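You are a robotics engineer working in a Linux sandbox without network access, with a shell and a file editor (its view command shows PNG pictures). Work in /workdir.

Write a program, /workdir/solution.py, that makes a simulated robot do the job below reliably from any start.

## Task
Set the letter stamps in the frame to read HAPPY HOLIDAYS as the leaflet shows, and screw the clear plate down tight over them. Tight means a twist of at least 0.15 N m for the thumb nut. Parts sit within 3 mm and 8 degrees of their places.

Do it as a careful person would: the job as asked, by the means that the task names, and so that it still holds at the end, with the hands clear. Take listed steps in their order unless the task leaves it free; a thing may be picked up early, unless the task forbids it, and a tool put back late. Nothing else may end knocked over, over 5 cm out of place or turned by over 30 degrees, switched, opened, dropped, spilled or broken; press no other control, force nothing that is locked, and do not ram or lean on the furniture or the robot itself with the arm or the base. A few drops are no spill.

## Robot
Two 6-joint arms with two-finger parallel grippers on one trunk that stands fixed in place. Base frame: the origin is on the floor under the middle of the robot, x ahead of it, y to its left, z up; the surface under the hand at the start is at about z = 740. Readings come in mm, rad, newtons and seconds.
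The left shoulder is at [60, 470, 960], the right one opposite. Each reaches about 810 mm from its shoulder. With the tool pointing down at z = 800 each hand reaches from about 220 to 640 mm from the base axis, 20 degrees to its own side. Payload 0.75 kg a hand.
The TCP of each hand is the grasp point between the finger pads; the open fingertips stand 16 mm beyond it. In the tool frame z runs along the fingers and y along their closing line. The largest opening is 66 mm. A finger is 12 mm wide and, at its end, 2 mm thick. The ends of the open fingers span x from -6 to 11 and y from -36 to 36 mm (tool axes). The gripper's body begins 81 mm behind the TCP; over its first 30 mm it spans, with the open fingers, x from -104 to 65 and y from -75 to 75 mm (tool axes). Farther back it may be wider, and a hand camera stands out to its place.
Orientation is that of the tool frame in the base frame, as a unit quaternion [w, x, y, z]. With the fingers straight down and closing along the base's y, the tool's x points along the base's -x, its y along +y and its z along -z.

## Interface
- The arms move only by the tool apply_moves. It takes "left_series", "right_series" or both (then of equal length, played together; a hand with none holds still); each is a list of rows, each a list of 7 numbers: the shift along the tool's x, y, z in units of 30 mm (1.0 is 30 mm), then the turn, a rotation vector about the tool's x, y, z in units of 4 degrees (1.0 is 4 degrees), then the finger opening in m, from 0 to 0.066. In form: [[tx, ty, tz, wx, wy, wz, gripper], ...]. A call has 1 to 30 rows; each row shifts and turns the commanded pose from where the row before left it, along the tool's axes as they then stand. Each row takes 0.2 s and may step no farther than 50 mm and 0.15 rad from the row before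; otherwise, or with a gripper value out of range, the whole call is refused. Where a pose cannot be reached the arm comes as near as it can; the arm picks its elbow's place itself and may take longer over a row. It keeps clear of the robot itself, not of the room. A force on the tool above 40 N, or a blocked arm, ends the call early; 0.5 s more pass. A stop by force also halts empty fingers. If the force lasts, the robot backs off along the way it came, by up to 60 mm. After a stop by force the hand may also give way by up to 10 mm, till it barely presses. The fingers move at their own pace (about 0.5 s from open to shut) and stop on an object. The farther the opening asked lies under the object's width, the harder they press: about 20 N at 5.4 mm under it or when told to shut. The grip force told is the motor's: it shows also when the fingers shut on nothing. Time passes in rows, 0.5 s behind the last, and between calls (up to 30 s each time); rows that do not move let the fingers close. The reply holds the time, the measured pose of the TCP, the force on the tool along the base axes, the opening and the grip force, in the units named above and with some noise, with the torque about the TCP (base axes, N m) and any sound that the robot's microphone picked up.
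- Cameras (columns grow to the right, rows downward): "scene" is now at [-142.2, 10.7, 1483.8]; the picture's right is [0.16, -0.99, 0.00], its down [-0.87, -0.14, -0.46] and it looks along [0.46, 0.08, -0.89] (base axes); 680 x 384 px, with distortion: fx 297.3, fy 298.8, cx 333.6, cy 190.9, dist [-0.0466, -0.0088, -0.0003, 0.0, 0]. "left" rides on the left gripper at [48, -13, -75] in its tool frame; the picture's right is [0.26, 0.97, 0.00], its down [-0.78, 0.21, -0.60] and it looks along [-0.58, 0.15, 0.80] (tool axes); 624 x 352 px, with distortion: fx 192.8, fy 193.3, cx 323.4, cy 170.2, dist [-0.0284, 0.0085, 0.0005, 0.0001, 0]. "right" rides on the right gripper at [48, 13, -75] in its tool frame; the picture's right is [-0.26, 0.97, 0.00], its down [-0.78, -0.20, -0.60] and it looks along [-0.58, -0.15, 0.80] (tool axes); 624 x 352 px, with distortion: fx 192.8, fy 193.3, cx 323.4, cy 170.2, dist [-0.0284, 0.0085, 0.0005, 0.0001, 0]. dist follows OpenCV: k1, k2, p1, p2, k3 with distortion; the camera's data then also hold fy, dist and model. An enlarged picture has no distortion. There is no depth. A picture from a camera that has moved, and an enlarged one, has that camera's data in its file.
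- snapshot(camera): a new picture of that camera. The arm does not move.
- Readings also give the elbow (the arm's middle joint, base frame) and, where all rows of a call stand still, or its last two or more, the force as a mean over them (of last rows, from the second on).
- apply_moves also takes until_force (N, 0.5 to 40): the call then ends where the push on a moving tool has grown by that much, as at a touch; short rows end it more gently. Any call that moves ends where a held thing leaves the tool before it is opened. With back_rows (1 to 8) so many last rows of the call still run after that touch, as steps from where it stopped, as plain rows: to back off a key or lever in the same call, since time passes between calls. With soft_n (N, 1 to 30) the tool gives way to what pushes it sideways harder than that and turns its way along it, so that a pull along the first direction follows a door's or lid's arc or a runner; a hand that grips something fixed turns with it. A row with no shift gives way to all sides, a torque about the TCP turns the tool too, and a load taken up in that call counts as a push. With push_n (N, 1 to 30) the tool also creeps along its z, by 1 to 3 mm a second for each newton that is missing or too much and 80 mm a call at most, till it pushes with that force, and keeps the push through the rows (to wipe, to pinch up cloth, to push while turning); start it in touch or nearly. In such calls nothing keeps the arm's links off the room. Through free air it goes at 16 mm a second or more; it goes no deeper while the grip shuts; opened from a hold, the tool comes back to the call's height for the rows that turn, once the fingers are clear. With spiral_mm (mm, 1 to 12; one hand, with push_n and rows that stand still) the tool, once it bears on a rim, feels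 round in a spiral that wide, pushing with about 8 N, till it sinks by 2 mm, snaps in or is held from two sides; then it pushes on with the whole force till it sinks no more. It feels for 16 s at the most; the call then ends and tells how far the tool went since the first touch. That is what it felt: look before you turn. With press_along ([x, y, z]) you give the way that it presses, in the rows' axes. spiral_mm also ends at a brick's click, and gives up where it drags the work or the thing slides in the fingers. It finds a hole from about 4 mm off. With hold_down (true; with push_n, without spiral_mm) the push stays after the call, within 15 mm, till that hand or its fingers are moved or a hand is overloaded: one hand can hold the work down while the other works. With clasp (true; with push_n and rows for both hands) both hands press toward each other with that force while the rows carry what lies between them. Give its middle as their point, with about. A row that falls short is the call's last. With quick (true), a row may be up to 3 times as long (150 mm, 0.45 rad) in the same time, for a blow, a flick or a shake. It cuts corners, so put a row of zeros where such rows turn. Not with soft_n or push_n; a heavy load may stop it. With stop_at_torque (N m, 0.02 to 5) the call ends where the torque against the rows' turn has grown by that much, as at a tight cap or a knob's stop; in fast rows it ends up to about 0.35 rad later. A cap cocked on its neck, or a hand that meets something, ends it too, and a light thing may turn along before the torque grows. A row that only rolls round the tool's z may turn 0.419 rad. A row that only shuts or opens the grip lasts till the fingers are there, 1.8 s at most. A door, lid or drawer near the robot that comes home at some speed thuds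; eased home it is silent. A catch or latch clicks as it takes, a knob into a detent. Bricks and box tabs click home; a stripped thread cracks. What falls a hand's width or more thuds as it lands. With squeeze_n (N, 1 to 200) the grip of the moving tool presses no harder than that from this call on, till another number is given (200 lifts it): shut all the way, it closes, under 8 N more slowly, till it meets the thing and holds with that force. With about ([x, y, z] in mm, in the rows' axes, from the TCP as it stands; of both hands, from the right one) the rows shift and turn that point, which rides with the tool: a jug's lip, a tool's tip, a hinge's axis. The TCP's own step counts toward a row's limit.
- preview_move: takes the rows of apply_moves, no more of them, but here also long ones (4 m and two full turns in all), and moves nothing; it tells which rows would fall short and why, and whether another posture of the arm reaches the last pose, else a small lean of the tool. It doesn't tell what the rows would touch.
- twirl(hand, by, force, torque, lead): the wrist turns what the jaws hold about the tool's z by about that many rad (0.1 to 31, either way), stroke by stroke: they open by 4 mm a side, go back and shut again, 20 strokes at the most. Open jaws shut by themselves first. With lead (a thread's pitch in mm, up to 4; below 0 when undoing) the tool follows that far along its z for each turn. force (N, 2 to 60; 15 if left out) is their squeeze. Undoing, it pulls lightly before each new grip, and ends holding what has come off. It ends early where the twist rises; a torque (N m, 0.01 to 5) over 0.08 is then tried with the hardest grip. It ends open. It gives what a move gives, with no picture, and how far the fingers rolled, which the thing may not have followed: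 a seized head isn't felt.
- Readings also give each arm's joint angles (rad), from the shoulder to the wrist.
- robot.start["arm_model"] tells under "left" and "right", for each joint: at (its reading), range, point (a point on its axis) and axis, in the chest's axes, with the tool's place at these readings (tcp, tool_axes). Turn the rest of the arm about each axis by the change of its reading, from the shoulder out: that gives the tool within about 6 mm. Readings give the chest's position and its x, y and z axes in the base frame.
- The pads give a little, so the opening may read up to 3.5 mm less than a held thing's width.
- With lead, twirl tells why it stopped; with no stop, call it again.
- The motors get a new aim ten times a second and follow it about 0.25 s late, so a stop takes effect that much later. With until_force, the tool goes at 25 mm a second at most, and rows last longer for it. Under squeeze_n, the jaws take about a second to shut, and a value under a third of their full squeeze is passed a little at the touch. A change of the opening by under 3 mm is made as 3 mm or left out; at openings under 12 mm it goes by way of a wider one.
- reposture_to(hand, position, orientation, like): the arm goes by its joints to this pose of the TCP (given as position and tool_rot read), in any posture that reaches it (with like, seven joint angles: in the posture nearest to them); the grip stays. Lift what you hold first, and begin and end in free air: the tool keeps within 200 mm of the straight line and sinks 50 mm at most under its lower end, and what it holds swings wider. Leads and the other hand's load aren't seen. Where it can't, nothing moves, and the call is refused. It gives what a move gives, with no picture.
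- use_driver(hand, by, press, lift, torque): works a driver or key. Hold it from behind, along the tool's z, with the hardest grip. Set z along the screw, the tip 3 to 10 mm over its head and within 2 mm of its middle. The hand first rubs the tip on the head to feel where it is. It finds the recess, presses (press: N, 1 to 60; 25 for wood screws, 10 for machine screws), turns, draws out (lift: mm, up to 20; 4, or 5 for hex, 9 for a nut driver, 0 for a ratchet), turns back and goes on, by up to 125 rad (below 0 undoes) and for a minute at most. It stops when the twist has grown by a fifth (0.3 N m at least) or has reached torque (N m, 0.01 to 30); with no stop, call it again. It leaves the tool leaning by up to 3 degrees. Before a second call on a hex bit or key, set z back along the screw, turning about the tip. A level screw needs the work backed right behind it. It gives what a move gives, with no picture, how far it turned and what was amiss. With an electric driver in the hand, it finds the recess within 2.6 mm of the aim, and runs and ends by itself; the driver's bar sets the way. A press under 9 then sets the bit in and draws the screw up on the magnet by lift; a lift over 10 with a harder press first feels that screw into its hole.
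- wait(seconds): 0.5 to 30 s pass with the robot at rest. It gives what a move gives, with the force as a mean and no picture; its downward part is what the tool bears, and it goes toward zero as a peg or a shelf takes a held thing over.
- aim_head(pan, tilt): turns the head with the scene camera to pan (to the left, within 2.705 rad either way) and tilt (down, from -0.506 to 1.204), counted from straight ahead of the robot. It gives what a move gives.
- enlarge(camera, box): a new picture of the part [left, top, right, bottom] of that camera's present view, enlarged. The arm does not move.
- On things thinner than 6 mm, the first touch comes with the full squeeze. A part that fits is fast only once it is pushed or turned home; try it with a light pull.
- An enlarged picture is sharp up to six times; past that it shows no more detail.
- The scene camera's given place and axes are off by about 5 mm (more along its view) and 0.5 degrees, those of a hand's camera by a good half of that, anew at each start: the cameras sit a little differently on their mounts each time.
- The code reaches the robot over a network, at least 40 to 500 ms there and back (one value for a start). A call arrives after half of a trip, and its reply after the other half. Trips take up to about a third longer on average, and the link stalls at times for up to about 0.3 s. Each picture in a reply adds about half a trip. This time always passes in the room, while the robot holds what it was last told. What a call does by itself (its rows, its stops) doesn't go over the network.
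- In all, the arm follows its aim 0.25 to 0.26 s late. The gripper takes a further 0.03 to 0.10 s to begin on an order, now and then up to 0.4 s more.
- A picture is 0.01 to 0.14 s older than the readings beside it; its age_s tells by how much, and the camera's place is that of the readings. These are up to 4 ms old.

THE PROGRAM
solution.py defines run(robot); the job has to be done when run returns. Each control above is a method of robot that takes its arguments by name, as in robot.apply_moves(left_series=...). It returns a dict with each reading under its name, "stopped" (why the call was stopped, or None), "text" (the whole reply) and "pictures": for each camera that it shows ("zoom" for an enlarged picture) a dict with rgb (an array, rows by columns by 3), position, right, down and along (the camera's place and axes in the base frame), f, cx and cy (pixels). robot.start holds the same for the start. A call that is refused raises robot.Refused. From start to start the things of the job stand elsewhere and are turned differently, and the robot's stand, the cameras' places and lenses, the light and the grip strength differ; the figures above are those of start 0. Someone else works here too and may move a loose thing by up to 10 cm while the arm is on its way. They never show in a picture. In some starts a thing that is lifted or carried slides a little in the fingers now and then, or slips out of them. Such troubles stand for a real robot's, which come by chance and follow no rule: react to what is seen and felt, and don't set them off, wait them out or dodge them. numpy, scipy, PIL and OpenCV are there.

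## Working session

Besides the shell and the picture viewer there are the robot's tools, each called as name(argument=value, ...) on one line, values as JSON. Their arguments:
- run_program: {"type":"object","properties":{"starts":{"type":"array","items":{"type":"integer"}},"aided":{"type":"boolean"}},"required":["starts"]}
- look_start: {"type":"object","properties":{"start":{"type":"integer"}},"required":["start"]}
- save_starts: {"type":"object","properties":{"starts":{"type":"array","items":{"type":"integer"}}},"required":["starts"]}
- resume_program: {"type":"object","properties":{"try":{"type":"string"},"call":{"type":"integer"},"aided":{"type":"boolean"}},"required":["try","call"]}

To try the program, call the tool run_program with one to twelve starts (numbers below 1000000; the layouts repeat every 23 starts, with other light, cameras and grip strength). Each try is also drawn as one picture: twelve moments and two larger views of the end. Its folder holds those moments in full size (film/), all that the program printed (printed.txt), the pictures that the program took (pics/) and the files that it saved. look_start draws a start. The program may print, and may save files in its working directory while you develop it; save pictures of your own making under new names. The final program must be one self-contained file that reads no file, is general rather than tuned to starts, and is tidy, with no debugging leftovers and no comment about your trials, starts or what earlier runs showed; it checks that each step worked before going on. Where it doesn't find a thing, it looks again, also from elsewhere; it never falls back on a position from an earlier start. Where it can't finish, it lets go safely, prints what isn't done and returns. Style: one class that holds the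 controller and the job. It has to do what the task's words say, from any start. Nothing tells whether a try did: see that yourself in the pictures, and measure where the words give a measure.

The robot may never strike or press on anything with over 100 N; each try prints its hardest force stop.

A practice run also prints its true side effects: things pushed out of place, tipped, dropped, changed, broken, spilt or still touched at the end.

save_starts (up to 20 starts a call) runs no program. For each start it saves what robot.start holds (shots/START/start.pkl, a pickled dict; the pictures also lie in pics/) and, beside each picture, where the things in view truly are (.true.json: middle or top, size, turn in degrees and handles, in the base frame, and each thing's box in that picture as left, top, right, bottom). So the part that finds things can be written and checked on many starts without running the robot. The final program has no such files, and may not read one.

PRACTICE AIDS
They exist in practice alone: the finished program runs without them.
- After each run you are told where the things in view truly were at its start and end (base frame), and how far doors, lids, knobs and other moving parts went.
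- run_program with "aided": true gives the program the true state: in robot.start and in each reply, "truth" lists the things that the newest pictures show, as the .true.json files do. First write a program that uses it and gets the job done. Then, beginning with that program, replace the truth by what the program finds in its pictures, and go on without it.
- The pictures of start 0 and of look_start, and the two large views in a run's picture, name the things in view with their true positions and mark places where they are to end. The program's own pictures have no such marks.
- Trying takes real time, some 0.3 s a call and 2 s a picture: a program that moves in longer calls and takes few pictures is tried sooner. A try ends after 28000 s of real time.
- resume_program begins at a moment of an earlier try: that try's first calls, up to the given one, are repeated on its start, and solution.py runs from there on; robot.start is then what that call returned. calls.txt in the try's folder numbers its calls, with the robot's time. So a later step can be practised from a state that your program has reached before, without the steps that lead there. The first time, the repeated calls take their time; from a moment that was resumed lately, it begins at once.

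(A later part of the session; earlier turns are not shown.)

```bash
cd /workdir; cat dev/src/00_head.py dev/src/10_class.py
```

```text
"""Set letter stamps to HAPPY HOLIDAYS in their frame and screw the clear plate down over them.

Lengths are in mm and angles in rad; a pose is a 4 x 4 matrix in the base frame.
"""
from contextlib import suppress
from types import SimpleNamespace as Bag

import cv2
import numpy as np
from numpy.linalg import inv, norm
from scipy.optimize import least_squares
from scipy.spatial import ConvexHull
from scipy.spatial.transform import Rotation

DEG = np.pi / 180
TABLE, TABLE_SIDE, TABLE_END = 740.0, 690.0, 900.0

# Head colour (log red/green, log yellow/blue, brightness against the table), ink (1 white, -1 black)
# and outline (tenths of a mm) of each letter.
LETTERS = {
    "H": ((-0.40, 0.11, 0.5), 1, "-46,54 -46,-54 -23,-54 -23,-8 23,-8 23,-54 46,-54 46,54 23,54 23,11 -23,11 -23,54"),
    "A": ((1.00, 0.42, 0.5), 1, "-13,54 -52,-54 -29,-54 -20,-27 20,-27 29,-54 52,-54 13,54 | 0,36 15,-9 -15,-9"),
    "P": ((0.40, 0.07, 0.8), -1, "-43,54 -43,-54 -21,-54 -21,-16 15,-15 29,-9 38,0 43,12 43,27 38,40 26,50 10,54"
                                 " | -21,36 3,37 16,33 22,22 19,8 7,1 -21,1"),
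    "Y": ((0.36, 0.42, 0.45), 1, "-48,54 -11,-10 -11,-54 11,-54 11,-10 48,54 25,54 0,9 -25,54"),
    "O": ((0.58, 0.75, 0.7), 1, "0,55 24,51 42,38 51,20 54,0 51,-20 42,-38 24,-51 0,-55 -24,-51 -42,-38 -51,-20 -54,0"
                                " -51,20 -42,38 -24,51 | 0,37 17,32 27,21 31,0 27,-21 17,-32 0,-37 -17,-32 -27,-21"
                                " -31,0 -27,21 -17,32"),
    "L": ((0.34, -0.30, 0.7), 1, "-40,54 -40,-54 40,-54 40,-36 -17,-36 -17,54"),
    "I": ((0.24, 0.98, 0.8), -1, "-11,54 -11,-54 11,-54 11,54"),
    "D": ((-0.17, -0.42, 0.6), 1, "-47,54 -47,-54 4,-54 30,-44 42,-28 48,-4 45,20 37,36 24,47 5,54"
                                  " | -25,36 -3,36 16,27 25,6 23,-15 14,-29 -3,-36 -25,-36"),
    "S": ((-0.37, -0.14, 0.8), -1, "-22,51 -36,42 -41,23 -34,5 18,-12 24,-23 16,-36 -6,-38 -19,-34 -25,-23 -45,-26"
                                   " -35,-45 -16,-53 10,-54 30,-49 42,-37 45,-20 35,0 -14,15 -21,27 -1,39 15,35 21,26"
                                   " 42,29 32,47 4,55"),
}
POCKETS = [(letter, (i - (len(word) - 1) / 2) * 21.0, y)
           for word, y in (("HAPPY", 20.0), ("HOLIDAYS", -20.0)) for i, letter in enumerate(word)]
STUDS = (-100.0, 100.0)

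# Joints from the waist to the wrist's roll: the range that is used, and how far their readings are off as a rule.
JOINT_LOW = np.array([-2.0, -2.9, 0.24, -1.7, 0.16, -2.95])
JOINT_HIGH = np.array([2.0, -0.175, 2.8, 1.7, 2.1, 2.95])
JOINT_ERROR = np.array([0.8, 0.5, 0.6, 2.5, 1.5, 0.8]) * DEG

# How far a command has to lead each joint, and how sure that is before it is learnt. The rows are for sag and for
# friction, and for the growth of each with the load.
DRAG = np.array([[0, -24, -7, 0, 0, 0], [3, 21, 8, 3.5, 4, 3.5], [0, -25, -8, 10, -6, 0], [0, 18, 4, 0, 0, 0]]) / 1000
DRAG_DOUBT = np.array([[1, 5, 5, 2, 2, 1], [1, 4, 3, 2, 2, 1], [0, 8, 8, 4, 4, 0], [0, 8, 5, 0, 0, 0]]) / 1000

# How far a fitted pose may stray from its guess, as shifts and turns in the base axes.
LEVEL = np.array([10, 10, 0.3, 0.001, 0.001, 0.2])
FLAT = np.array([10, 10, 4, 0.004, 0.004, 0.2])
RESTING = np.array([10, 10, 5, 0.05, 0.05, 0.2])
FREE = np.array([10, 10, 10, 0.1, 0.1, 0.2])

# The map of heights: its corner, its cell, and the robot's stand on it.
MAP_CORNER, MAP_CELL, MAP_SHAPE = np.array([0.0, -900.0]), 1.5, (700, 1200)
STAND_FRONT, STAND_TOP = 190.0, 845.0

# Where the frame is worked on, in reach of both hands from straight above, and where parts are set down on their way.
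WORK_PLACE = np.array([340.0, 45.0])
STOP_PLACES = np.array([(250, 0), (420, 70), (420, 0), (340, 260), (340, -200)])
ASIDE_PLACES = np.array([(300, 330), (300, -280)])
SEEK_PLACES = np.array([(x, y) for x in (320, 580) for y in (-420, -140, 140, 420)])
HOVER = 35.0
STEEPEST = 56 * DEG
REGRASP_COST = 5.0

# The height of a nut that is run down on the plate, the twist in N m that makes it tight, and the wrist's own friction.
NUT_HOME = 28.2
TIGHT, WRIST_FRICTION = 0.15, 0.06


def shift(x=0.0, y=0.0, z=0.0):
    x, y, z = np.broadcast_arrays(x, y, z)
    pose = np.tile(np.eye(4), x.shape + (1, 1))
    pose[..., 0, 3], pose[..., 1, 3], pose[..., 2, 3] = x, y, z
    return pose


def turn(axis, angle):
    i, j = {"x": (1, 2), "y": (2, 0), "z": (0, 1)}[axis]
    pose = np.tile(np.eye(4), np.shape(angle) + (1, 1))
    pose[..., i, i] = pose[..., j, j] = np.cos(angle)
    pose[..., j, i], pose[..., i, j] = np.sin(angle), -np.sin(angle)
    return pose


def from_vector(vector):
    """The pose of a shift and a rotation vector."""
    pose = shift(*vector[:3])
    pose[:3, :3] = Rotation.from_rotvec(vector[3:]).as_matrix()
    return pose


def to_vector(pose):
    return np.concatenate([pose[..., :3, 3], Rotation.from_matrix(pose[..., :3, :3]).as_rotvec()], -1)


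def apply(pose, points):
    return np.asarray(points, float) @ np.swapaxes(pose[..., :3, :3], -1, -2) + pose[..., None, :3, 3]


def heading(pose):
    return np.arctan2(pose[..., 1, 0], pose[..., 0, 0])


def apart(a, b):
    """The distance and the angle between two poses."""
    vector = to_vector(inv(a) @ b)
    return norm(vector[..., :3], axis=-1), norm(vector[..., 3:], axis=-1)


def wrap(angle, period=2 * np.pi):
    return (angle + period / 2) % period - period / 2


def ring(radius, z, x=0.0, corners=16):
    angles = np.arange(corners) * 2 * np.pi / corners
    return np.c_[x + radius * np.cos(angles), radius * np.sin(angles), np.full(corners, z)]


def oblong(length, width, z, x=0.0, y=0.0, cut=0.0):
    corners = [(1, 1), (-1, 1), (-1, -1), (1, -1)]
    cuts = [[(0, cut), (cut, 0)][::a * b] if cut else [(0, 0)] for a, b in corners]
    return np.array([(x + a * (length / 2 - u), y + b * (width / 2 - v), z)
                     for (a, b), pairs in zip(corners, cuts) for u, v in pairs])


def solid(*rings, crease=0.5):
    """A convex body. Edges flatter than the crease (a cosine) show only on its silhouette."""
    points = np.vstack(rings)
    hull = ConvexHull(points)
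    normals = hull.equations[:, :3]
    edges = [(*points[np.delete(hull.simplices[i], k)], normals[i], normals[j], normals[i] @ normals[j] < crease)
             for i, neighbours in enumerate(hull.neighbors) for k, j in enumerate(neighbours)
             if i < j and normals[i] @ normals[j] < 0.9999]
    triangles = points[hull.simplices]
    areas = norm(np.cross(triangles[:, 1] - triangles[:, 0], triangles[:, 2] - triangles[:, 0]), axis=1)
    mixes = np.array([(4, 1, 1), (1, 4, 1), (1, 1, 4), (3, 3, 1), (3, 1, 3), (1, 3, 3)])
    skin = (mixes / mixes.sum(1, keepdims=True) @ triangles[areas > 0.2 * areas.max()]).reshape(-1, 3)
    return Bag(points=points, planes=np.unique(hull.equations.round(5), axis=0), edges=edges, skin=skin)


def block(length, width, low, high, x=0.0, y=0.0, cut=0.0, bevel=0.0):
    levels = [(low, bevel), (low + bevel, 0), (high - bevel, 0), (high, bevel)] if bevel else [(low, 0), (high, 0)]
    return solid(*[oblong(length - 2 * inset, width - 2 * inset, z, x, y, cut) for z, inset in levels])


def shape(solids, marks, spacing, **traits):
    """Bodies and the outlines marked on them, with all their edges sampled for matching against pictures."""
    edges = [edge for body in solids for edge in body.edges]
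    for mark in marks:
        normal = np.cross(mark - mark.mean(0), np.roll(mark, -1, 0) - mark.mean(0)).sum(0)
        normal *= np.sign(normal[2]) / norm(normal)
        edges += [(a, b, normal, normal, True) for a, b in zip(mark, np.roll(mark, -1, 0))]
    samples = []
    for a, b, left, right, sharp in edges:
        length = norm(b - a)
        count = int(length / spacing + 0.6)
        samples += [(a + (b - a) * (k + 0.7) / (count + 0.4), (b - a) / length, left, right, sharp)
                    for k in range(count)]
    points, tangents, left, right, sharp = map(np.array, zip(*samples))
    bulk = traits.pop("bulk", solids + traits.pop("clear", []))
    corners = np.vstack([body.points for body in bulk])
    return Bag(solids=solids, bulk=bulk, corners=corners, radius=norm(corners, axis=1).max(), points=points,
               tangents=tangents, left=left, right=right, sharp=sharp, **{"colour": None, "glyph": None, **traits})


class StampSetter:
    """The controller of both arms, and the job."""

    def __init__(self, robot):
        self.robot = robot
        self.reply = robot.start
        self.arms = [self.make_arm("left", 1), self.make_arm("right", -1)]
        self.frame, self.rack, self.tray, self.leaflet, self.plate = map(self.make_thing, (
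            self.frame_model(), self.rack_model(), self.tray_model(), self.leaflet_model(), self.plate_model()))
        self.stamps = [self.make_thing(self.stamp_model(letter)) for letter, _, _ in POCKETS]
        self.nuts = [self.make_thing(model) for model in [self.nut_model()] * len(STUDS)]
        self.parts = [self.plate] + self.stamps + self.nuts
        self.fixtures = [self.frame, self.rack, self.tray, self.leaflet]
        self.things = self.fixtures + self.parts
        self.head = self.head_error = np.eye(4)
        self.twists = {}

    @staticmethod
    def make_thing(model):
        """pose is None while the thing is lost, last its pose before that; seat is its pose in the frame once it is set.

        misses counts the close looks in a row that did not find it; votes tell for each quarter turn how its letter reads.
        """
        return Bag(model=model, pose=None, seat=None, last=None, misses=0, votes=np.zeros(4))

    @staticmethod
    def lose(thing):
        if thing.pose is not None:
            thing.last, thing.pose, thing.seat = thing.pose, None, None

    def make_arm(self, name, side):
        start = self.robot.start
        chain = start["arm_model"][name]
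        shoulder, elbow, wrist = (np.array(chain["point"][i]) for i in (1, 3, 5))
        arm = Bag(name=name, side=side, shoulder=shift(*shoulder + start["chest position"]), offsets=np.zeros(6),
                  links=(norm(elbow - shoulder), norm(wrist - elbow), norm(chain["tcp"] - wrist)),
                  drag=DRAG, doubt=np.diag(DRAG_DOUBT.ravel() ** 2), gap=66.0, held=None, grip=None, parked=False,
                  cast=None)
        arm.joints = arm.command = self.inverse(arm, self.reading(arm))
        arm.mount = arm.told_mount = inv(self.reading(arm)) @ self.camera_pose(start["pictures"][name])
        return arm

    @staticmethod
    def check(condition, trouble):
        if not condition:
            raise RuntimeError(trouble)

    # ---------------------------------------------------------------- the arms

    def reading(self, arm):
        pose = shift(*self.reply[arm.name + "_position"])
        pose[:3, :3] = Rotation.from_quat(np.roll(self.reply[arm.name + "_tool_rot"], -1)).as_matrix()
        return pose

    @staticmethod
    def forward(arm, joints):
        waist, lift, elbow, twist, pitch, roll = np.moveaxis(joints, -1, 0)
        upper, fore, hand = arm.links
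        return (arm.shoulder @ turn("z", waist) @ turn("y", lift) @ shift(upper) @ turn("y", elbow) @ shift(fore)
                @ turn("x", twist) @ turn("y", pitch) @ turn("x", roll) @ shift(hand) @ turn("y", np.pi / 2))

    @staticmethod
    def inverse(arm, pose):
        """The joints for a tool pose, elbow up. Out of reach, the elbow comes out straight."""
        upper, fore, hand = arm.links
        pose = inv(arm.shoulder) @ pose @ turn("y", -np.pi / 2)
        wrist = pose[..., :3, 3] - hand * pose[..., :3, 0]
        span = norm(wrist, axis=-1)
        waist = np.arctan2(wrist[..., 1], wrist[..., 0])
        elbow = np.arccos(np.clip((span ** 2 - upper ** 2 - fore ** 2) / (2 * upper * fore), -1, 1))
        lift = -np.arcsin(wrist[..., 2] / span) - np.arctan2(fore * np.sin(elbow), upper + fore * np.cos(elbow))
        rest = turn("y", -lift - elbow) @ turn("z", -waist) @ pose
        return np.stack([waist, lift, elbow, np.arctan2(rest[..., 1, 0], -rest[..., 2, 0]),
                         np.arccos(np.clip(rest[..., 0, 0], -1, 1)), np.arctan2(rest[..., 0, 1], rest[..., 0, 2])], -1)

    def tool(self, arm, joints=None):
        """Where the tool truly is, at the present joint readings or at others."""
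        return self.forward(arm, (arm.joints if joints is None else joints) + arm.offsets)

    def solve(self, arm, pose):
        """The joint readings that truly bring the tool to a pose."""
        return self.inverse(arm, pose) - arm.offsets

    @staticmethod
    def within(joints, grace=0.0):
        return ((joints > JOINT_LOW - grace) & (joints < JOINT_HIGH + grace)).all(-1)

    def take_reply(self, reply):
        self.reply = reply
        for arm in self.arms:
            arm.joints = self.inverse(arm, self.reading(arm))
            if arm.held and self.gap(arm) < arm.held.model.width - 6:
                self.lose(arm.held)
                arm.held = None
            elif arm.held:
                arm.held.pose = self.tool(arm) @ arm.grip

    def gap(self, arm):
        return self.reply[arm.name + "_finger_gap"]

    @staticmethod
    def drag_terms(joints, ways):
        """What the rows of an arm's drag count for in these postures, with the joints sliding these ways."""
        _, lift, elbow, twist, pitch, _ = np.moveaxis(joints, -1, 0)
        fore = np.cos(lift + elbow)
        hand = fore * np.cos(pitch) - np.sin(lift + elbow) * np.sin(pitch) * np.cos(twist)
        loads = np.stack([0 * lift, 0.61 * np.cos(lift) + 0.6 * fore + 0.18 * hand - 1, fore + 0.3 * hand - 0.9,
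                          fore * np.sin(twist) * np.sin(pitch), hand, 0 * lift], -1)
        return np.stack(np.broadcast_arrays(1, ways, loads, ways * loads), -2)

    def lead(self, arm, joints, ways=0):
        """The commands that slide the joints these ways to a posture, or hold them there."""
        return joints + (arm.drag * self.drag_terms(joints, ways)).sum(-2)

    def slopes(self, arm):
        """How the fingertips shift and turn, in the base axes, for a turn of each joint."""
        tools = self.tool(arm, arm.joints + 1e-4 * np.eye(7, 6, -1))
        return np.c_[(tools[1:] - tools[0])[:, :3] @ [0, 0, 25, 1], to_vector(tools[1:] @ inv(tools[0]))[:, 3:]].T / 1e-4

    def learn_drag(self, arm, goal, ways):
        """A Kalman step on where a move through free air has ended. A wild miss counts for little."""
        slopes = self.slopes(arm)
        miss = slopes @ (goal - arm.joints)
        effect = slopes @ np.hstack([np.diag(row) for row in self.drag_terms(goal, ways)])
        idle = slopes * (1 - abs(ways)) * DRAG[1] / 2
        noise = np.diag(np.array([0.7, 0.7, 1.2, 0.004, 0.004, 0.004]) ** 2) + idle @ idle.T
        spread = effect @ arm.doubt @ effect.T
        wild = max(1, miss @ inv(spread + noise) @ miss / 10)
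        gain = arm.doubt @ effect.T @ inv(spread + noise * wild ** 2)
        arm.drag = arm.drag + (gain @ miss).reshape(4, 6)
        arm.doubt = arm.doubt - gain @ effect @ arm.doubt + np.diag(DRAG_DOUBT.ravel() ** 2) / 400

    def anchor(self, arm):
        """Make the robot's commanded pose a known one that holds the arm where it is."""
        arm.command = self.lead(arm, arm.joints)
        pose = self.forward(arm, arm.command)
        self.take_reply(self.robot.reposture_to(
            hand=arm.name, position=pose[:3, 3].tolist(), like=list(self.reply[arm.name + "_joint angles"]),
            orientation=np.roll(Rotation.from_matrix(pose[:3, :3]).as_quat(), 1).tolist()))

    def send(self, arm, commands):
        """Play joint commands as rows."""
        poses = [self.forward(arm, arm.command)]
        for a, b in zip([arm.command, *commands], commands):
            distance, angle = apart(self.forward(arm, a), self.forward(arm, b))
            count = int(max(distance / 42, angle / 0.13)) + 1
            poses += list(self.forward(arm, np.linspace(a, b, count + 1)[1:]))
        steps = to_vector(inv(poses[:-1]) @ np.array(poses[1:])) / np.repeat([30, 4 * DEG], 3)
        rows = np.c_[steps, np.full(len(steps), arm.gap / 1000)].tolist()
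        arm.command, arm.parked, held = commands[-1], False, arm.held
        for first in range(0, len(rows), 30):
            self.take_reply(self.robot.apply_moves(**{arm.name + "_series": rows[first:first + 30]}))
            trouble = "it slipped out of the fingers" if arm.held is not held else self.reply["stopped"]
            if trouble:
                self.anchor(arm)
            self.check(not trouble, trouble)

    def drive(self, arm, path, free=True):
        """Follow joint waypoints, leading each joint by its drag. A move through free air teaches the drag."""
        path = np.clip(np.atleast_2d(path), JOINT_LOW - 0.06, JOINT_HIGH + [0.06, 0.015, 0.06, 0.06, 0.06, 0.06])
        ways = np.clip(np.diff([arm.joints, *path], axis=0) / [0.0006, 0.001, 0.0015, 0.0015, 0.0015, 0.0015], -1, 1)
        leading = self.lead(arm, path, ways)
        self.send(arm, [*leading, leading[-1], self.lead(arm, path[-1])])
        if free:
            self.learn_drag(arm, path[-1], ways[-1])

    def glide(self, arm, pose, step=8.0, free=True):
        """Take the tool straight to a pose, in steps of this length."""
        here = self.tool(arm)
        change = to_vector(inv(here) @ pose)
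        count = int(max(norm(change[:3]) / step, norm(change[3:]) / (step / 100))) + 1
        poses = np.array([here @ from_vector(change * k / count) for k in range(1, count + 1)])
        self.drive(arm, self.solve(arm, poses), free)

    def settle(self, arm, pose, across, twist=0.8 * DEG):
        """Correct the tool in free air, with the least turn of the joints, till it stands at a pose or nearly."""
        tolerance = np.array([across, across, 2.5 * across, 0.9 * DEG, 0.9 * DEG, twist])
        for tries in range(5):
            tool = self.tool(arm)
            miss = np.r_[(pose - tool)[:3] @ [0, 0, 25, 1], to_vector(pose @ inv(tool))[3:]] / tolerance
            if max(norm(miss[:3]), norm(miss[3:])) < 1 + 0.15 * tries:
                break
            slopes = self.slopes(arm) / tolerance[:, None]
            self.drive(arm, arm.joints + np.linalg.solve(slopes.T @ slopes + np.eye(6) / 0.02 ** 2, slopes.T @ miss))

    def roll(self, arm, angle, step, **limit):
        """Turn the wrist alone, in rows of this angle. True if the limit has stopped it; the arm then has to be anchored."""
        count = int(abs(angle) / step) + 1
        rows = [[0, 0, 0, 0, 0, angle / count / (4 * DEG), arm.gap / 1000]] * count
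        arm.command = arm.command + [0, 0, 0, 0, 0, angle]
        for first in range(0, count, 30):
            self.take_reply(self.robot.apply_moves(**{arm.name + "_series": rows[first:first + 30]}, **limit))
            if self.reply["stopped"]:
                return True
        return False

    def twist(self, arm):
        """The torque with which the wrist turns forward what it holds."""
        return -self.reading(arm)[:3, 2] @ self.reply[arm.name + "_wrist_torque"] - WRIST_FRICTION

    def set_gap(self, arm, gap):
        """Open or shut the fingers. Returns the gap that they reach."""
        arm.gap = gap
        self.send(arm, [arm.command])
        return self.gap(arm)

    def travel(self, arm, pose):
        """Go to a pose over everything in the way, with the other arm out of the way."""
        for other in self.arms:
            if other is not arm:
                self.park(other)
        self.swing(arm, pose)

    def swing(self, arm, pose):
        goal = self.solve(arm, pose)
        count = int(max(abs(goal - arm.joints) / [0.06, 0.06, 0.08, 0.1, 0.1, 0.11])) + 2
        poses = self.tool(arm, np.linspace(arm.joints, goal, count))
        ground = self.ground(arm.held)
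        room = self.headroom(ground.wide, poses, self.hand_points(arm.gap))
        if arm.held:
            room = np.minimum(room, self.headroom(ground.wide, poses @ arm.grip, arm.held.model.corners))
        rise = 18 - room.min()
        if rise > 4 and apart(poses[0], pose)[0] > 15:
            slope = shift(z=np.linspace(0, min(rise, 150), int(rise / 15) + 2)[:, None])
            poses = np.vstack([slope[1:, 0] @ poses[0], slope[-1] @ poses[1:], slope[-2::-1, 0] @ pose])
        else:
            poses = poses[1:]
        self.drive(arm, self.solve(arm, poses))

    def park(self, arm):
        """Take the hand aside, out of the head camera's view and out of the other arm's way."""
        if not arm.parked:
            pose = shift(150, 700 * arm.side, 1030) @ turn("z", arm.side * np.pi / 4) @ turn("y", np.pi)
            self.swing(arm, pose)
            arm.parked = True

    # ---------------------------------------------------------------- room to move in

    @staticmethod
    def cells(points):
        return np.clip(np.round((points[..., :2] - MAP_CORNER) / MAP_CELL).astype(int), 0, np.array(MAP_SHAPE) - 1)

    def heights(self, things):
        """A map of how high these things and the robot's stand rise."""
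        heights = np.full(MAP_SHAPE, TABLE, np.float32)
        heights[:int(STAND_FRONT / MAP_CELL)] = STAND_TOP
        bodies = [apply(thing.pose, body.points) for thing in things if thing.pose is not None for body in thing.model.bulk]
        for points in sorted(bodies, key=lambda points: points[:, 2].max()):
            cv2.fillConvexPoly(heights, cv2.convexHull(np.int32(self.cells(points)[:, ::-1])), points[:, 2].max())
        return heights

    def ground(self, but=None):
        """The heights of all things but one and what is set in it, grown by a tight and by a wide margin."""
        heights = self.heights([thing for thing in self.things
                                if thing is not but and (but is not self.frame or thing.seat is None)])
        return Bag(heights=heights, tight=cv2.dilate(heights, np.ones((3, 3))),
                   wide=cv2.dilate(heights, cv2.getStructuringElement(cv2.MORPH_ELLIPSE, (13, 13))))

    def headroom(self, heights, poses, points):
        """For each pose, how far the lowest of these points on it stays above a map of heights."""
        world = apply(poses, points)
        cells = self.cells(world)
        return (world[..., 2] - heights[cells[..., 0], cells[..., 1]]).min(-1)

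    @staticmethod
    def finger_points(gap):
        back = np.array([0, 3, 6, 10, 15, 22, 30, 40, 52, 66, 82])[:, None, None]
        tips = np.array([(-1.6, 1.6, 16.5), (3.2, 1.6, 16.7), (8.1, 1.6, 16.9), (-1.6, 0, 16.5), (8.1, 0, 16.9)])
        slopes = np.array([(-0.37, 0.44, -1), (-0.1, 0.44, -1), (0.19, 0.44, -1), (-0.37, 0.1, -1), (0.19, 0.1, -1)])
        points = (tips + back * slopes).reshape(-1, 3) + np.multiply.outer(gap, [[0, 0.5, 0]])
        return np.concatenate([points, points * [1, -1, 1]], -2)

    @staticmethod
    def body_points():
        return np.array([(x, y, z) for x in np.linspace(-104, 65, 9) for y in np.linspace(-75, 75, 9)
                         for z in (-81, -111, -150) if z == -81 or x in (-104, 65)])

    def hand_points(self, gap):
        return np.vstack([self.finger_points(gap), self.body_points()])
```

```bash
cd /workdir; cat dev/src/20_models.py dev/src/30_vision.py
```

```text
    # ---------------------------------------------------------------- what the things look like
    # grain: finest detail worth matching; halo: margin it hides around itself; rests: how it can lie on a level top;
    # period: turn after which it looks the same; sides: turn and width of each way to close on it; width: the least of those;
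    # places: where it may go in the frame; play: how far it may seem off there sideways, in height, in tilt and in turn;
    # descent: the heights over its place that it is lowered to in turn.

    @staticmethod
    def stamp_model(letter):
        colour, ink, outline = LETTERS[letter]
        marks = [np.array([[*map(float, point.split(",")), 70] for point in part.split()]) / 10
                 for part in outline.split("|")]
        glyph = np.zeros((280, 280), np.uint8)
        cv2.fillPoly(glyph, [np.int32(mark[:, :2] * 20 + 140) for mark in marks], 1)
        glyph = cv2.resize(cv2.GaussianBlur(ink * glyph.astype(float), (0, 0), 5), (40, 40), interpolation=cv2.INTER_AREA)
        solids = [block(17.6, 17.6, -7.5, 7, bevel=0.5, cut=0.4),
                  solid(oblong(14, 14, -7), oblong(14, 14, -19), oblong(12, 12, -21)), block(11, 11, -23, -21)]
        quarters = turn("z", np.arange(4) * np.pi / 2)
        rests = [shift(z=23), shift(z=7) @ turn("x", np.pi), *(shift(z=9) @ turn("y", np.pi / 2) @ quarters)]
        return shape(solids, marks, 1.3, name=f"stamp {letter}", grain=0.7, halo=1.0, colour=colour, glyph=glyph,
                     rests=rests, period=np.pi if letter in "IO" else 2 * np.pi, width=18.0,
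                     sides=[(k * np.pi / 4, 24.7 if k % 2 else 18.0) for k in range(8)],
                     places=[(x, y, 7) for wanted, x, y in POCKETS if wanted == letter], play=(2, 3.5, 6 * DEG, 6 * DEG),
                     descent=(8, -1.5))

    @staticmethod
    def nut_model():
        wheel = solid(*[ring(radius, z, corners=12) for radius, z in ((12.5, -4.7), (12.8, -4.4), (12.8, 3.8), (11.8, 4.8))],
                      crease=0.8)
        flats = (np.arange(12) + 0.5) * np.pi / 6
        rests = [shift(z=9.2), shift(z=4.8) @ turn("x", np.pi), shift(z=12.4) @ turn("y", np.pi / 2) @ turn("z", flats[0])]
        return shape([wheel, solid(ring(8.5, -9.2), ring(8.5, -4.7))], [ring(3.3, 4.8, corners=12)], 1.4,
                     name="thumb nut", grain=0.7, halo=1.0, colour=(0.28, 0.88, 0.7), rests=rests, period=np.pi / 6,
                     sides=[(flat, 24.7) for flat in flats], width=24.7, places=[(x, 0, 32) for x in STUDS],
                     play=(3, 6, 8 * DEG, 16 * DEG), descent=(0,))

    @staticmethod
    def plate_model():
        marks = [oblong(226, 66, -13, cut=3.5)] + [ring(4.1, -13, x, corners=10) for x in STUDS]
        return shape([block(89, 15.6, -13, 9, bevel=1.5, cut=1.5)], marks, 3.0, name="clear plate", grain=1.2, halo=1.0,
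                     clear=[block(226, 66, -18, -13)], colour=(0.42, 0.38, 0.4), rests=[shift(z=18)], period=np.pi,
                     sides=[(0, 16.0), (np.pi, 16.0)], width=16.0, places=[(0, 0, 32)],
                     play=(2.5, 3.5, 2.5 * DEG, 3 * DEG), descent=(8, -1.5))

    @staticmethod
    def frame_model():
        posts = [solid(ring(radius, low, x), ring(radius, high, x))
                 for x in STUDS for radius, low, high in ((8, 0, 14), (3, 14, 30.5))]
        pockets = [oblong(14.8, 14.8, 0, x, y) for _, x, y in POCKETS]
        return shape([block(230, 90, -12, 0, cut=3.5)] + posts, pockets, 3.0, name="frame", grain=1.2, halo=0.0,
                     rests=[shift(z=17.5)], period=2 * np.pi)

    @staticmethod
    def rack_model():
        holes = [oblong(15, 15, 0, x, y) for x in (-72, -24, 24, 72) for y in (-50, 0, 50)]
        return shape([block(196, 156, -16.5, 0), block(200.5, 162, -23, -16.5)], holes, 5.0, name="rack", grain=2.0, halo=0.0,
                     rests=[shift(z=25)], period=np.pi)

    @staticmethod
    def tray_model():
        rails = [block(10, 90, 0, 11.5, x, 33) for x in (-65, 65)]
        pegs = [block(5, 5, 0, 8, x, -55) for x in (0, 60)]
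        return shape([block(220, 160, -7, 0), block(31, 31, 0, 16, -57, -54)] + rails + pegs,
                     [oblong(15, 15, 16, -57, -54)], 5.0, name="tray", grain=2.0, halo=0.0, rests=[shift(z=8)],
                     period=2 * np.pi)

    @staticmethod
    def leaflet_model():
        lean = turn("x", 60 * DEG)
        strips = [solid(apply(lean, block(424, 20, -3, 0, y=y).points), crease=-1) for y in range(10, 300, 20)]
        panels = [apply(lean, oblong(100, 125, 0, x, 69)) for x in (-150, -50, 50, 150)]
        return shape([solid(apply(lean, block(424, 297, -3, 0, y=148.5).points))], panels, 6.0, name="leaflet", grain=2.5,
                     halo=0.0, bulk=strips, rests=[shift(z=2)], period=2 * np.pi)

    @staticmethod
    def finger_model(gap):
        """Both fingers in the tool frame, at this opening."""
        fingers = []
        for side in (-1, 1):
            tips = np.array([(-1.5, -0.12, 16.35), (8.15, 0.08, 16.9), (-1.5, 1.43, 16.35), (8.15, 1.63, 16.9)])
            slopes = np.array([(-0.373, 0.103, -1), (0.183, 0.103, -1), (-0.373, 0.439, -1), (0.193, 0.439, -1)])
            fingers.append(solid((np.vstack([tips, tips + 65 * slopes]) + [0, gap / 2, 0]) * [1, side, 1]))
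        return shape(fingers, [], 1.2, grain=0.7, halo=1.0)

    # ---------------------------------------------------------------- pictures

    @staticmethod
    def camera_pose(picture):
        pose = shift(*picture["position"])
        pose[:3, :3] = Rotation.from_matrix(np.array([picture[axis] for axis in ("right", "down", "along")]).T).as_matrix()
        return pose

    def zoom(self, camera, pose, points):
        """An enlarged picture that takes in these points, from a camera at this pose."""
        lens = self.robot.start["pictures"][camera]
        size = np.array(lens["rgb"].shape[1::-1])
        local = apply(inv(pose), points)
        rays = np.clip(local[:, :2] / np.maximum(local[:, 2:], 10), -1.8, 1.8)
        rays *= 1 + lens.get("dist", [0])[0] * (rays ** 2).sum(1, keepdims=True)
        pixels = np.clip(rays * lens["f"] + [lens["cx"], lens["cy"]], 0, size)
        half = size * np.clip((np.ptp(pixels, axis=0) / size).max(), 1 / 6, 1) / 2
        middle = np.clip((pixels.min(0) + pixels.max(0)) / 2, half, size - half)
        box = np.round(np.r_[middle - half, middle + half]).astype(int).tolist()
        return self.robot.enlarge(camera=camera, box=box)["pictures"]["zoom"]

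    def hand_view(self, arm, points, margin):
        """What a hand's camera sees of these points and so far around them."""
        spread = (points[:, None] + margin * np.vstack([np.eye(3), -np.eye(3)])).reshape(-1, 3)
        picture = self.zoom(arm.name, self.tool(arm) @ arm.mount, spread)
        arm.joints = self.inverse(arm, self.camera_pose(picture) @ inv(arm.told_mount))
        if arm.held:
            arm.held.pose = self.tool(arm) @ arm.grip
        view = self.view_of(picture, self.tool(arm) @ arm.mount)
        view.fingers = [Bag(model=self.finger_model(self.gap(arm)), pose=self.tool(arm))]
        if arm.cast is not None:
            view.white[:2] = arm.cast
        return view

    def overview(self):
        """The whole table in sharp tiles from the head camera, joined into one picture that looks straight down."""
        for arm in self.arms:
            self.park(arm)
        eye = self.head_error @ self.head
        pose = shift(*eye[:3, 3]) @ turn("z", -np.pi / 2) @ turn("x", np.pi)
        picture = {"f": 1.3 * (eye[2, 3] - TABLE), "cx": 1.3 * (720 - eye[1, 3]), "cy": 1.3 * (900 - eye[0, 3])}
        for x, y in [(x, y) for x in (700, 330) for y in (-540, 540, -180, 180)]:
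            tile = self.zoom("scene", eye, oblong(370 if x > 500 else 390, 380, TABLE, x + (15 if x > 500 else 20), y))
            if "rgb" not in picture:
                picture["rgb"] = np.full((930, 1870, 3), np.median(tile["rgb"], (0, 1)), np.uint8)
            lenses = [np.array([[p["f"], 0, p["cx"]], [0, p["f"], p["cy"]], [0, 0, 1]]) for p in (picture, tile)]
            warp = lenses[0] @ (inv(pose) @ self.head_error @ self.camera_pose(tile))[:3, :3] @ inv(lenses[1])
            cv2.warpPerspective(np.ascontiguousarray(tile["rgb"]), warp, (1870, 930), picture["rgb"], cv2.INTER_LINEAR,
                                cv2.BORDER_TRANSPARENT)
        return self.view_of(picture, pose)

    def view_of(self, picture, pose):
        """A picture without distortion, with its camera's pose and the channels that edges are sought in."""
        red, green, blue = cv2.split(np.log(cv2.GaussianBlur(picture["rgb"].astype(np.float32), (0, 0), 0.7) + 25))
        channels = cv2.merge([(red + green + blue) / 3, 1.6 * (red - green), 0.8 * (red + green) - 1.6 * blue])
        tones = self.tones(picture["rgb"][::6, ::6]).reshape(-1, 3)
        pale = tones[(norm(tones[:, :2], axis=1) < 0.25) & (tones[:, 2] > 4.3)]
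        white = np.median(pale, 0) if len(pale) > 50 else np.array([0, 0, 5.0])
        return Bag(rgb=picture["rgb"], channels=channels, white=white, pose=pose, fingers=[], f=picture["f"],
                   centre=np.array([picture["cx"], picture["cy"]]), size=np.array(picture["rgb"].shape[1::-1]))

    @staticmethod
    def tones(rgb):
        red, green, blue = np.moveaxis(np.log(rgb + np.float32(8)), -1, 0)
        return np.stack([red - green, (red + green) / 2 - blue, np.maximum(np.maximum(red, green), blue)], -1)

    def likeness(self, view, rgb, colour):
        """How well pixels agree with a colour, from 0 to 1, allowing for shade and glare."""
        tones, hue = self.tones(rgb) - view.white, np.array(colour[:2])
        depth = tones[..., :2] @ hue / (hue @ hue)
        aside = tones[..., :2] @ [hue[1], -hue[0]] / norm(hue) / (0.06 + 0.13 * norm(hue))
        faded = np.maximum(abs(depth - 1) - 0.3, 0) / 0.25
        shaded = np.maximum(abs(tones[..., 2] - np.log(colour[2])) - 0.55, 0) / 0.4
        return np.exp(-aside ** 2 - faded ** 2 - shaded ** 2)

    @staticmethod
    def project(view, points):
        local = apply(inv(view.pose), points)
        return view.f * local[:, :2] / np.maximum(local[:, 2:], 1.0) + view.centre

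    @staticmethod
    def cast(view, pixel, height):
        """Where the ray through a pixel meets a level plane."""
        ray = view.pose[:3, :3] @ np.r_[(pixel - view.centre) / view.f, 1.0]
        return view.pose[:3, 3] + ray * (height - view.pose[2, 3]) / min(ray[2], -1e-3)

    @staticmethod
    def sample(image, pixels):
        pixels = pixels.astype(np.float32)
        return cv2.remap(image, pixels[..., 0], pixels[..., 1], cv2.INTER_LINEAR, borderMode=cv2.BORDER_REPLICATE)

    @staticmethod
    def screened(points, eye, body, margin):
        """Which points a convex body, grown by the margin, hides from the eye."""
        start = points @ body.planes[:, :3].T + body.planes[:, 3] - margin
        slope = (eye - points) @ body.planes[:, :3].T
        crossing = -start / np.where(abs(slope) < 1e-9, 1e-9, slope)
        enter = np.where(slope < 0, crossing, 0.0).max(1)
        return np.maximum(enter, 0.0) < np.where(slope >= 0, crossing, 1.0).min(1)

    def in_sight(self, view, model, pose, points, others):
        """Which points of a thing lie in the picture, hidden neither by itself nor by the other things."""
        eye = view.pose[:3, 3]
        world = apply(pose, points)
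        pixels = self.project(view, world)
        seen = ((pixels > 4) & (pixels < view.size - 5)).all(1)
        for body in model.solids:
            seen &= ~self.screened(points, apply(inv(pose), eye)[0], body, -0.1)
        for other in others:
            back = inv(other.pose)
            for body in other.model.solids:
                seen &= ~self.screened(apply(back, world), apply(back, eye)[0], body, other.model.halo)
        return seen

    def outline(self, view, model, pose, others):
        """The visible edge samples of a thing: their places on it, their pixels and their normals in the picture."""
        rays = apply(inv(pose), view.pose[:3, 3]) - model.points
        left, right = (rays * model.left).sum(1) > 0, (rays * model.right).sum(1) > 0
        shown = np.flatnonzero((left ^ right) | (left & model.sharp))
        shown = shown[self.in_sight(view, model, pose, model.points[shown], others)]
        points = model.points[shown]
        pixels = self.project(view, apply(pose, points))
        along = self.project(view, apply(pose, points + 0.1 * model.tangents[shown])) - pixels
        return points, pixels, along[:, ::-1] * [1, -1] / (norm(along, axis=1, keepdims=True) + 1e-9)

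    def edge_offsets(self, view, pixels, normals, reach):
        """How far along each normal the picture has an edge, and whether it has one within reach."""
        steps = np.arange(-reach - 1.5, reach + 1.6, 0.5)
        lines = pixels[:, None] + normals[:, None] * steps[:, None]
        side = (normals[:, ::-1] * [1, -1])[:, None]
        profile = sum(self.sample(view.channels, lines + k * side) for k in (-1.5, 0, 1.5)) / 3
        slope, steps = norm(profile[:, 4:] - profile[:, :-4], axis=2), steps[2:-2]
        before, here, after = slope[:, :-2], slope[:, 1:-1], slope[:, 2:]
        merit = np.sqrt(here) * (1 - 0.6 * (steps[1:-1] / reach) ** 2) * ((here >= before) & (here > after))
        best = np.arange(len(pixels)), merit.argmax(1)
        fraction = (before[best] - after[best]) / np.minimum(before[best] - 2 * here[best] + after[best], -1e-9)
        return steps[1:-1][best[1]] + 0.25 * np.clip(fraction, -2, 2), (merit[best] > 0) & (here[best] > 0.035)

    def fit(self, view, model, pose, others, slack):
        """Refine a pose on the edges. Slack is how far it may stray, as shifts and turns in the base axes.

        Returns the pose and the share of its visible edges that the picture bears out.
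        """
        prior, support = pose, 0.0
        for reach_mm in np.array([2.5, 1.8, 1.2, 0.8, 0.5, 0.4]) * model.grain:
            points, pixels, normals = self.outline(view, model, pose, others)
            if len(points) < 12:
                return pose, 0.0
            world = apply(pose, points)
            scale = view.f / apply(inv(view.pose), world)[:, 2]
            reach = max(2.0, reach_mm * np.median(scale))
            misses, found = self.edge_offsets(view, pixels, normals, reach)
            slant = (normals * (pixels - view.centre)).sum(1) / view.f
            push = (np.c_[normals, -slant] * scale[:, None]) @ view.pose[:3, :3].T
            rows, misses = np.c_[push, np.cross(world - pose[:3, 3], push)][found], misses[found]
            strayed = np.r_[pose[:3, 3] - prior[:3, 3], to_vector(pose @ inv(prior))[3:]]
            step = np.zeros(6)
            for width in (0.6, 0.4, 0.3, 0.3):
                weights = 1 / (1 + ((misses - rows @ step) / (width * reach)) ** 2) ** 2 / (0.5 * reach) ** 2
                step = np.linalg.solve(rows.T * weights @ rows + np.diag(slack ** -2),
                                       rows.T * weights @ misses - strayed / slack ** 2)
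            pose = shift(*pose[:3, 3]) @ from_vector(step) @ shift(*-pose[:3, 3]) @ pose
            support = np.exp(-((misses - rows @ step) / (0.5 * reach)) ** 2).sum() / len(points)
        return pose, support

    def search(self, view, model, guesses, radius, others, coarse=1):
        """Slide guessed poses across the picture by up to the radius. Returns (merit, guess, shift), best first."""
        depth = apply(inv(view.pose), guesses[0][:3, 3])[0, 2]
        if depth < 20:
            return []
        grain = model.grain * coarse
        zoom, slide = depth / view.f / grain, int(radius / grain) + 1
        outlines = [[part[::coarse] for part in self.outline(view, model, guess, others)[1:]] for guess in guesses]
        pixels = np.vstack([pixels for pixels, _ in outlines]) * zoom
        if len(pixels) == 0:
            return []
        corner = np.floor(pixels.min(0)) - slide - 2
        size = (np.ceil(pixels.max(0)) - corner + slide + 3).astype(int)
        smooth = cv2.blur(view.channels, (int(0.5 / zoom) * 2 + 1,) * 2) if zoom < 0.5 else view.channels
        patch = cv2.warpAffine(smooth, np.c_[np.eye(2) * zoom, -corner], tuple(size), borderMode=cv2.BORDER_REPLICATE)
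        across, down = cv2.Sobel(patch, -1, 1, 0) / 4, cv2.Sobel(patch, -1, 0, 1) / 4
        power = (across ** 2 + down ** 2).sum(2) + 1e-9
        strength = power / (power + 0.1 ** 2)
        maps = []
        for angle in np.arange(8) * np.pi / 8:
            share = ((across * np.float32(np.cos(angle)) + down * np.float32(np.sin(angle))) ** 2).sum(2) / power
            response = strength * share ** 4
            maps.append((response + cv2.dilate(response, np.ones((3, 3)))) / 2)
        results = []
        for guess, (pixels, normals) in zip(guesses, outlines):
            if len(pixels) < 12:
                continue
            bins = np.round(np.arctan2(normals[:, 1], normals[:, 0]) * 8 / np.pi).astype(int) % 8
            merit = np.zeros((2 * slide + 1,) * 2, np.float32)
            for (u, v), k in zip(np.round(pixels * zoom - corner).astype(int), bins):
                merit += maps[k][v - slide:v + slide + 1, u - slide:u + slide + 1]
            v, u = np.unravel_index(merit.argmax(), merit.shape)
            moved = view.pose[:3, :2] @ (np.array([u, v]) - slide) * grain
            results.append((merit.max() / (len(pixels) + 8), guess, moved))
        return sorted(results, key=lambda result: -result[0])

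    def read_letter(self, view, model, pose, others):
        """How well the top face matches the letter in each quarter turn, and how much that counts. None if hidden."""
        steps = (np.arange(40) - 19.5) * 0.35
        face = np.stack([*np.meshgrid(steps, steps), np.full((40, 40), 7.0)], -1).reshape(-1, 3)
        eye = apply(inv(pose), view.pose[:3, 3])[0] - [0, 0, 7]
        seen = self.in_sight(view, model, pose, face, others)
        if eye[2] < 0.2 * norm(eye) or seen.mean() < 0.6:
            return None
        shade = self.sample(view.channels, self.project(view, apply(pose, face[seen]))[None])[0, :, 0]
        matches = [np.corrcoef(shade, np.rot90(model.glyph, -k).ravel()[seen])[0, 1] for k in range(4)]
        return np.nan_to_num(matches), min(view.f * eye[2] / (eye @ eye), 5.0) ** 2

    def match(self, view, model, guesses, radius, others, slack, coarse=1):
        """The best sighting near these guesses: its pose, a score from 0 to 1 and what its letter tells."""
        best = Bag(score=0.0)
        for _, guess, moved in self.search(view, model, guesses, radius, others, coarse)[:3 + len(guesses) // 200]:
            if coarse > 1:
                near = shift(*moved) @ guess @ turn("z", np.linspace(-2, 2, 5) * DEG)
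                _, guess, moved = (self.search(view, model, near, 8, others) or [(0, guess, moved)])[0]
            ray = guess[:3, 3] + moved - view.pose[:3, 3]
            pose = shift(*moved - ray * (moved * ray @ slack[:3] ** -2) / (ray * ray @ slack[:3] ** -2)) @ guess
            pose, score = self.fit(view, model, pose, others, slack)
            votes = np.zeros(4)
            if model.colour and score > 0:
                skin = model.solids[0].skin
                skin = skin[self.in_sight(view, model, pose, skin, others)]
                rgb = self.sample(view.rgb, self.project(view, apply(pose, skin))[None]) if len(skin) else None
                score *= 0.0 if rgb is None else min(1.0, 0.2 + 1.6 * self.likeness(view, rgb, model.colour).mean())
            if model.glyph is not None and score > 0:
                matches, weight = self.read_letter(view, model, pose, others) or (np.full(4, 0.6), 0.0)
                score *= min(1.0, 0.4 + 0.75 * matches.max())
                votes = (matches - matches.max()) * weight
            if score > best.score:
                best = Bag(score=score, pose=pose, votes=votes)
        return best
```

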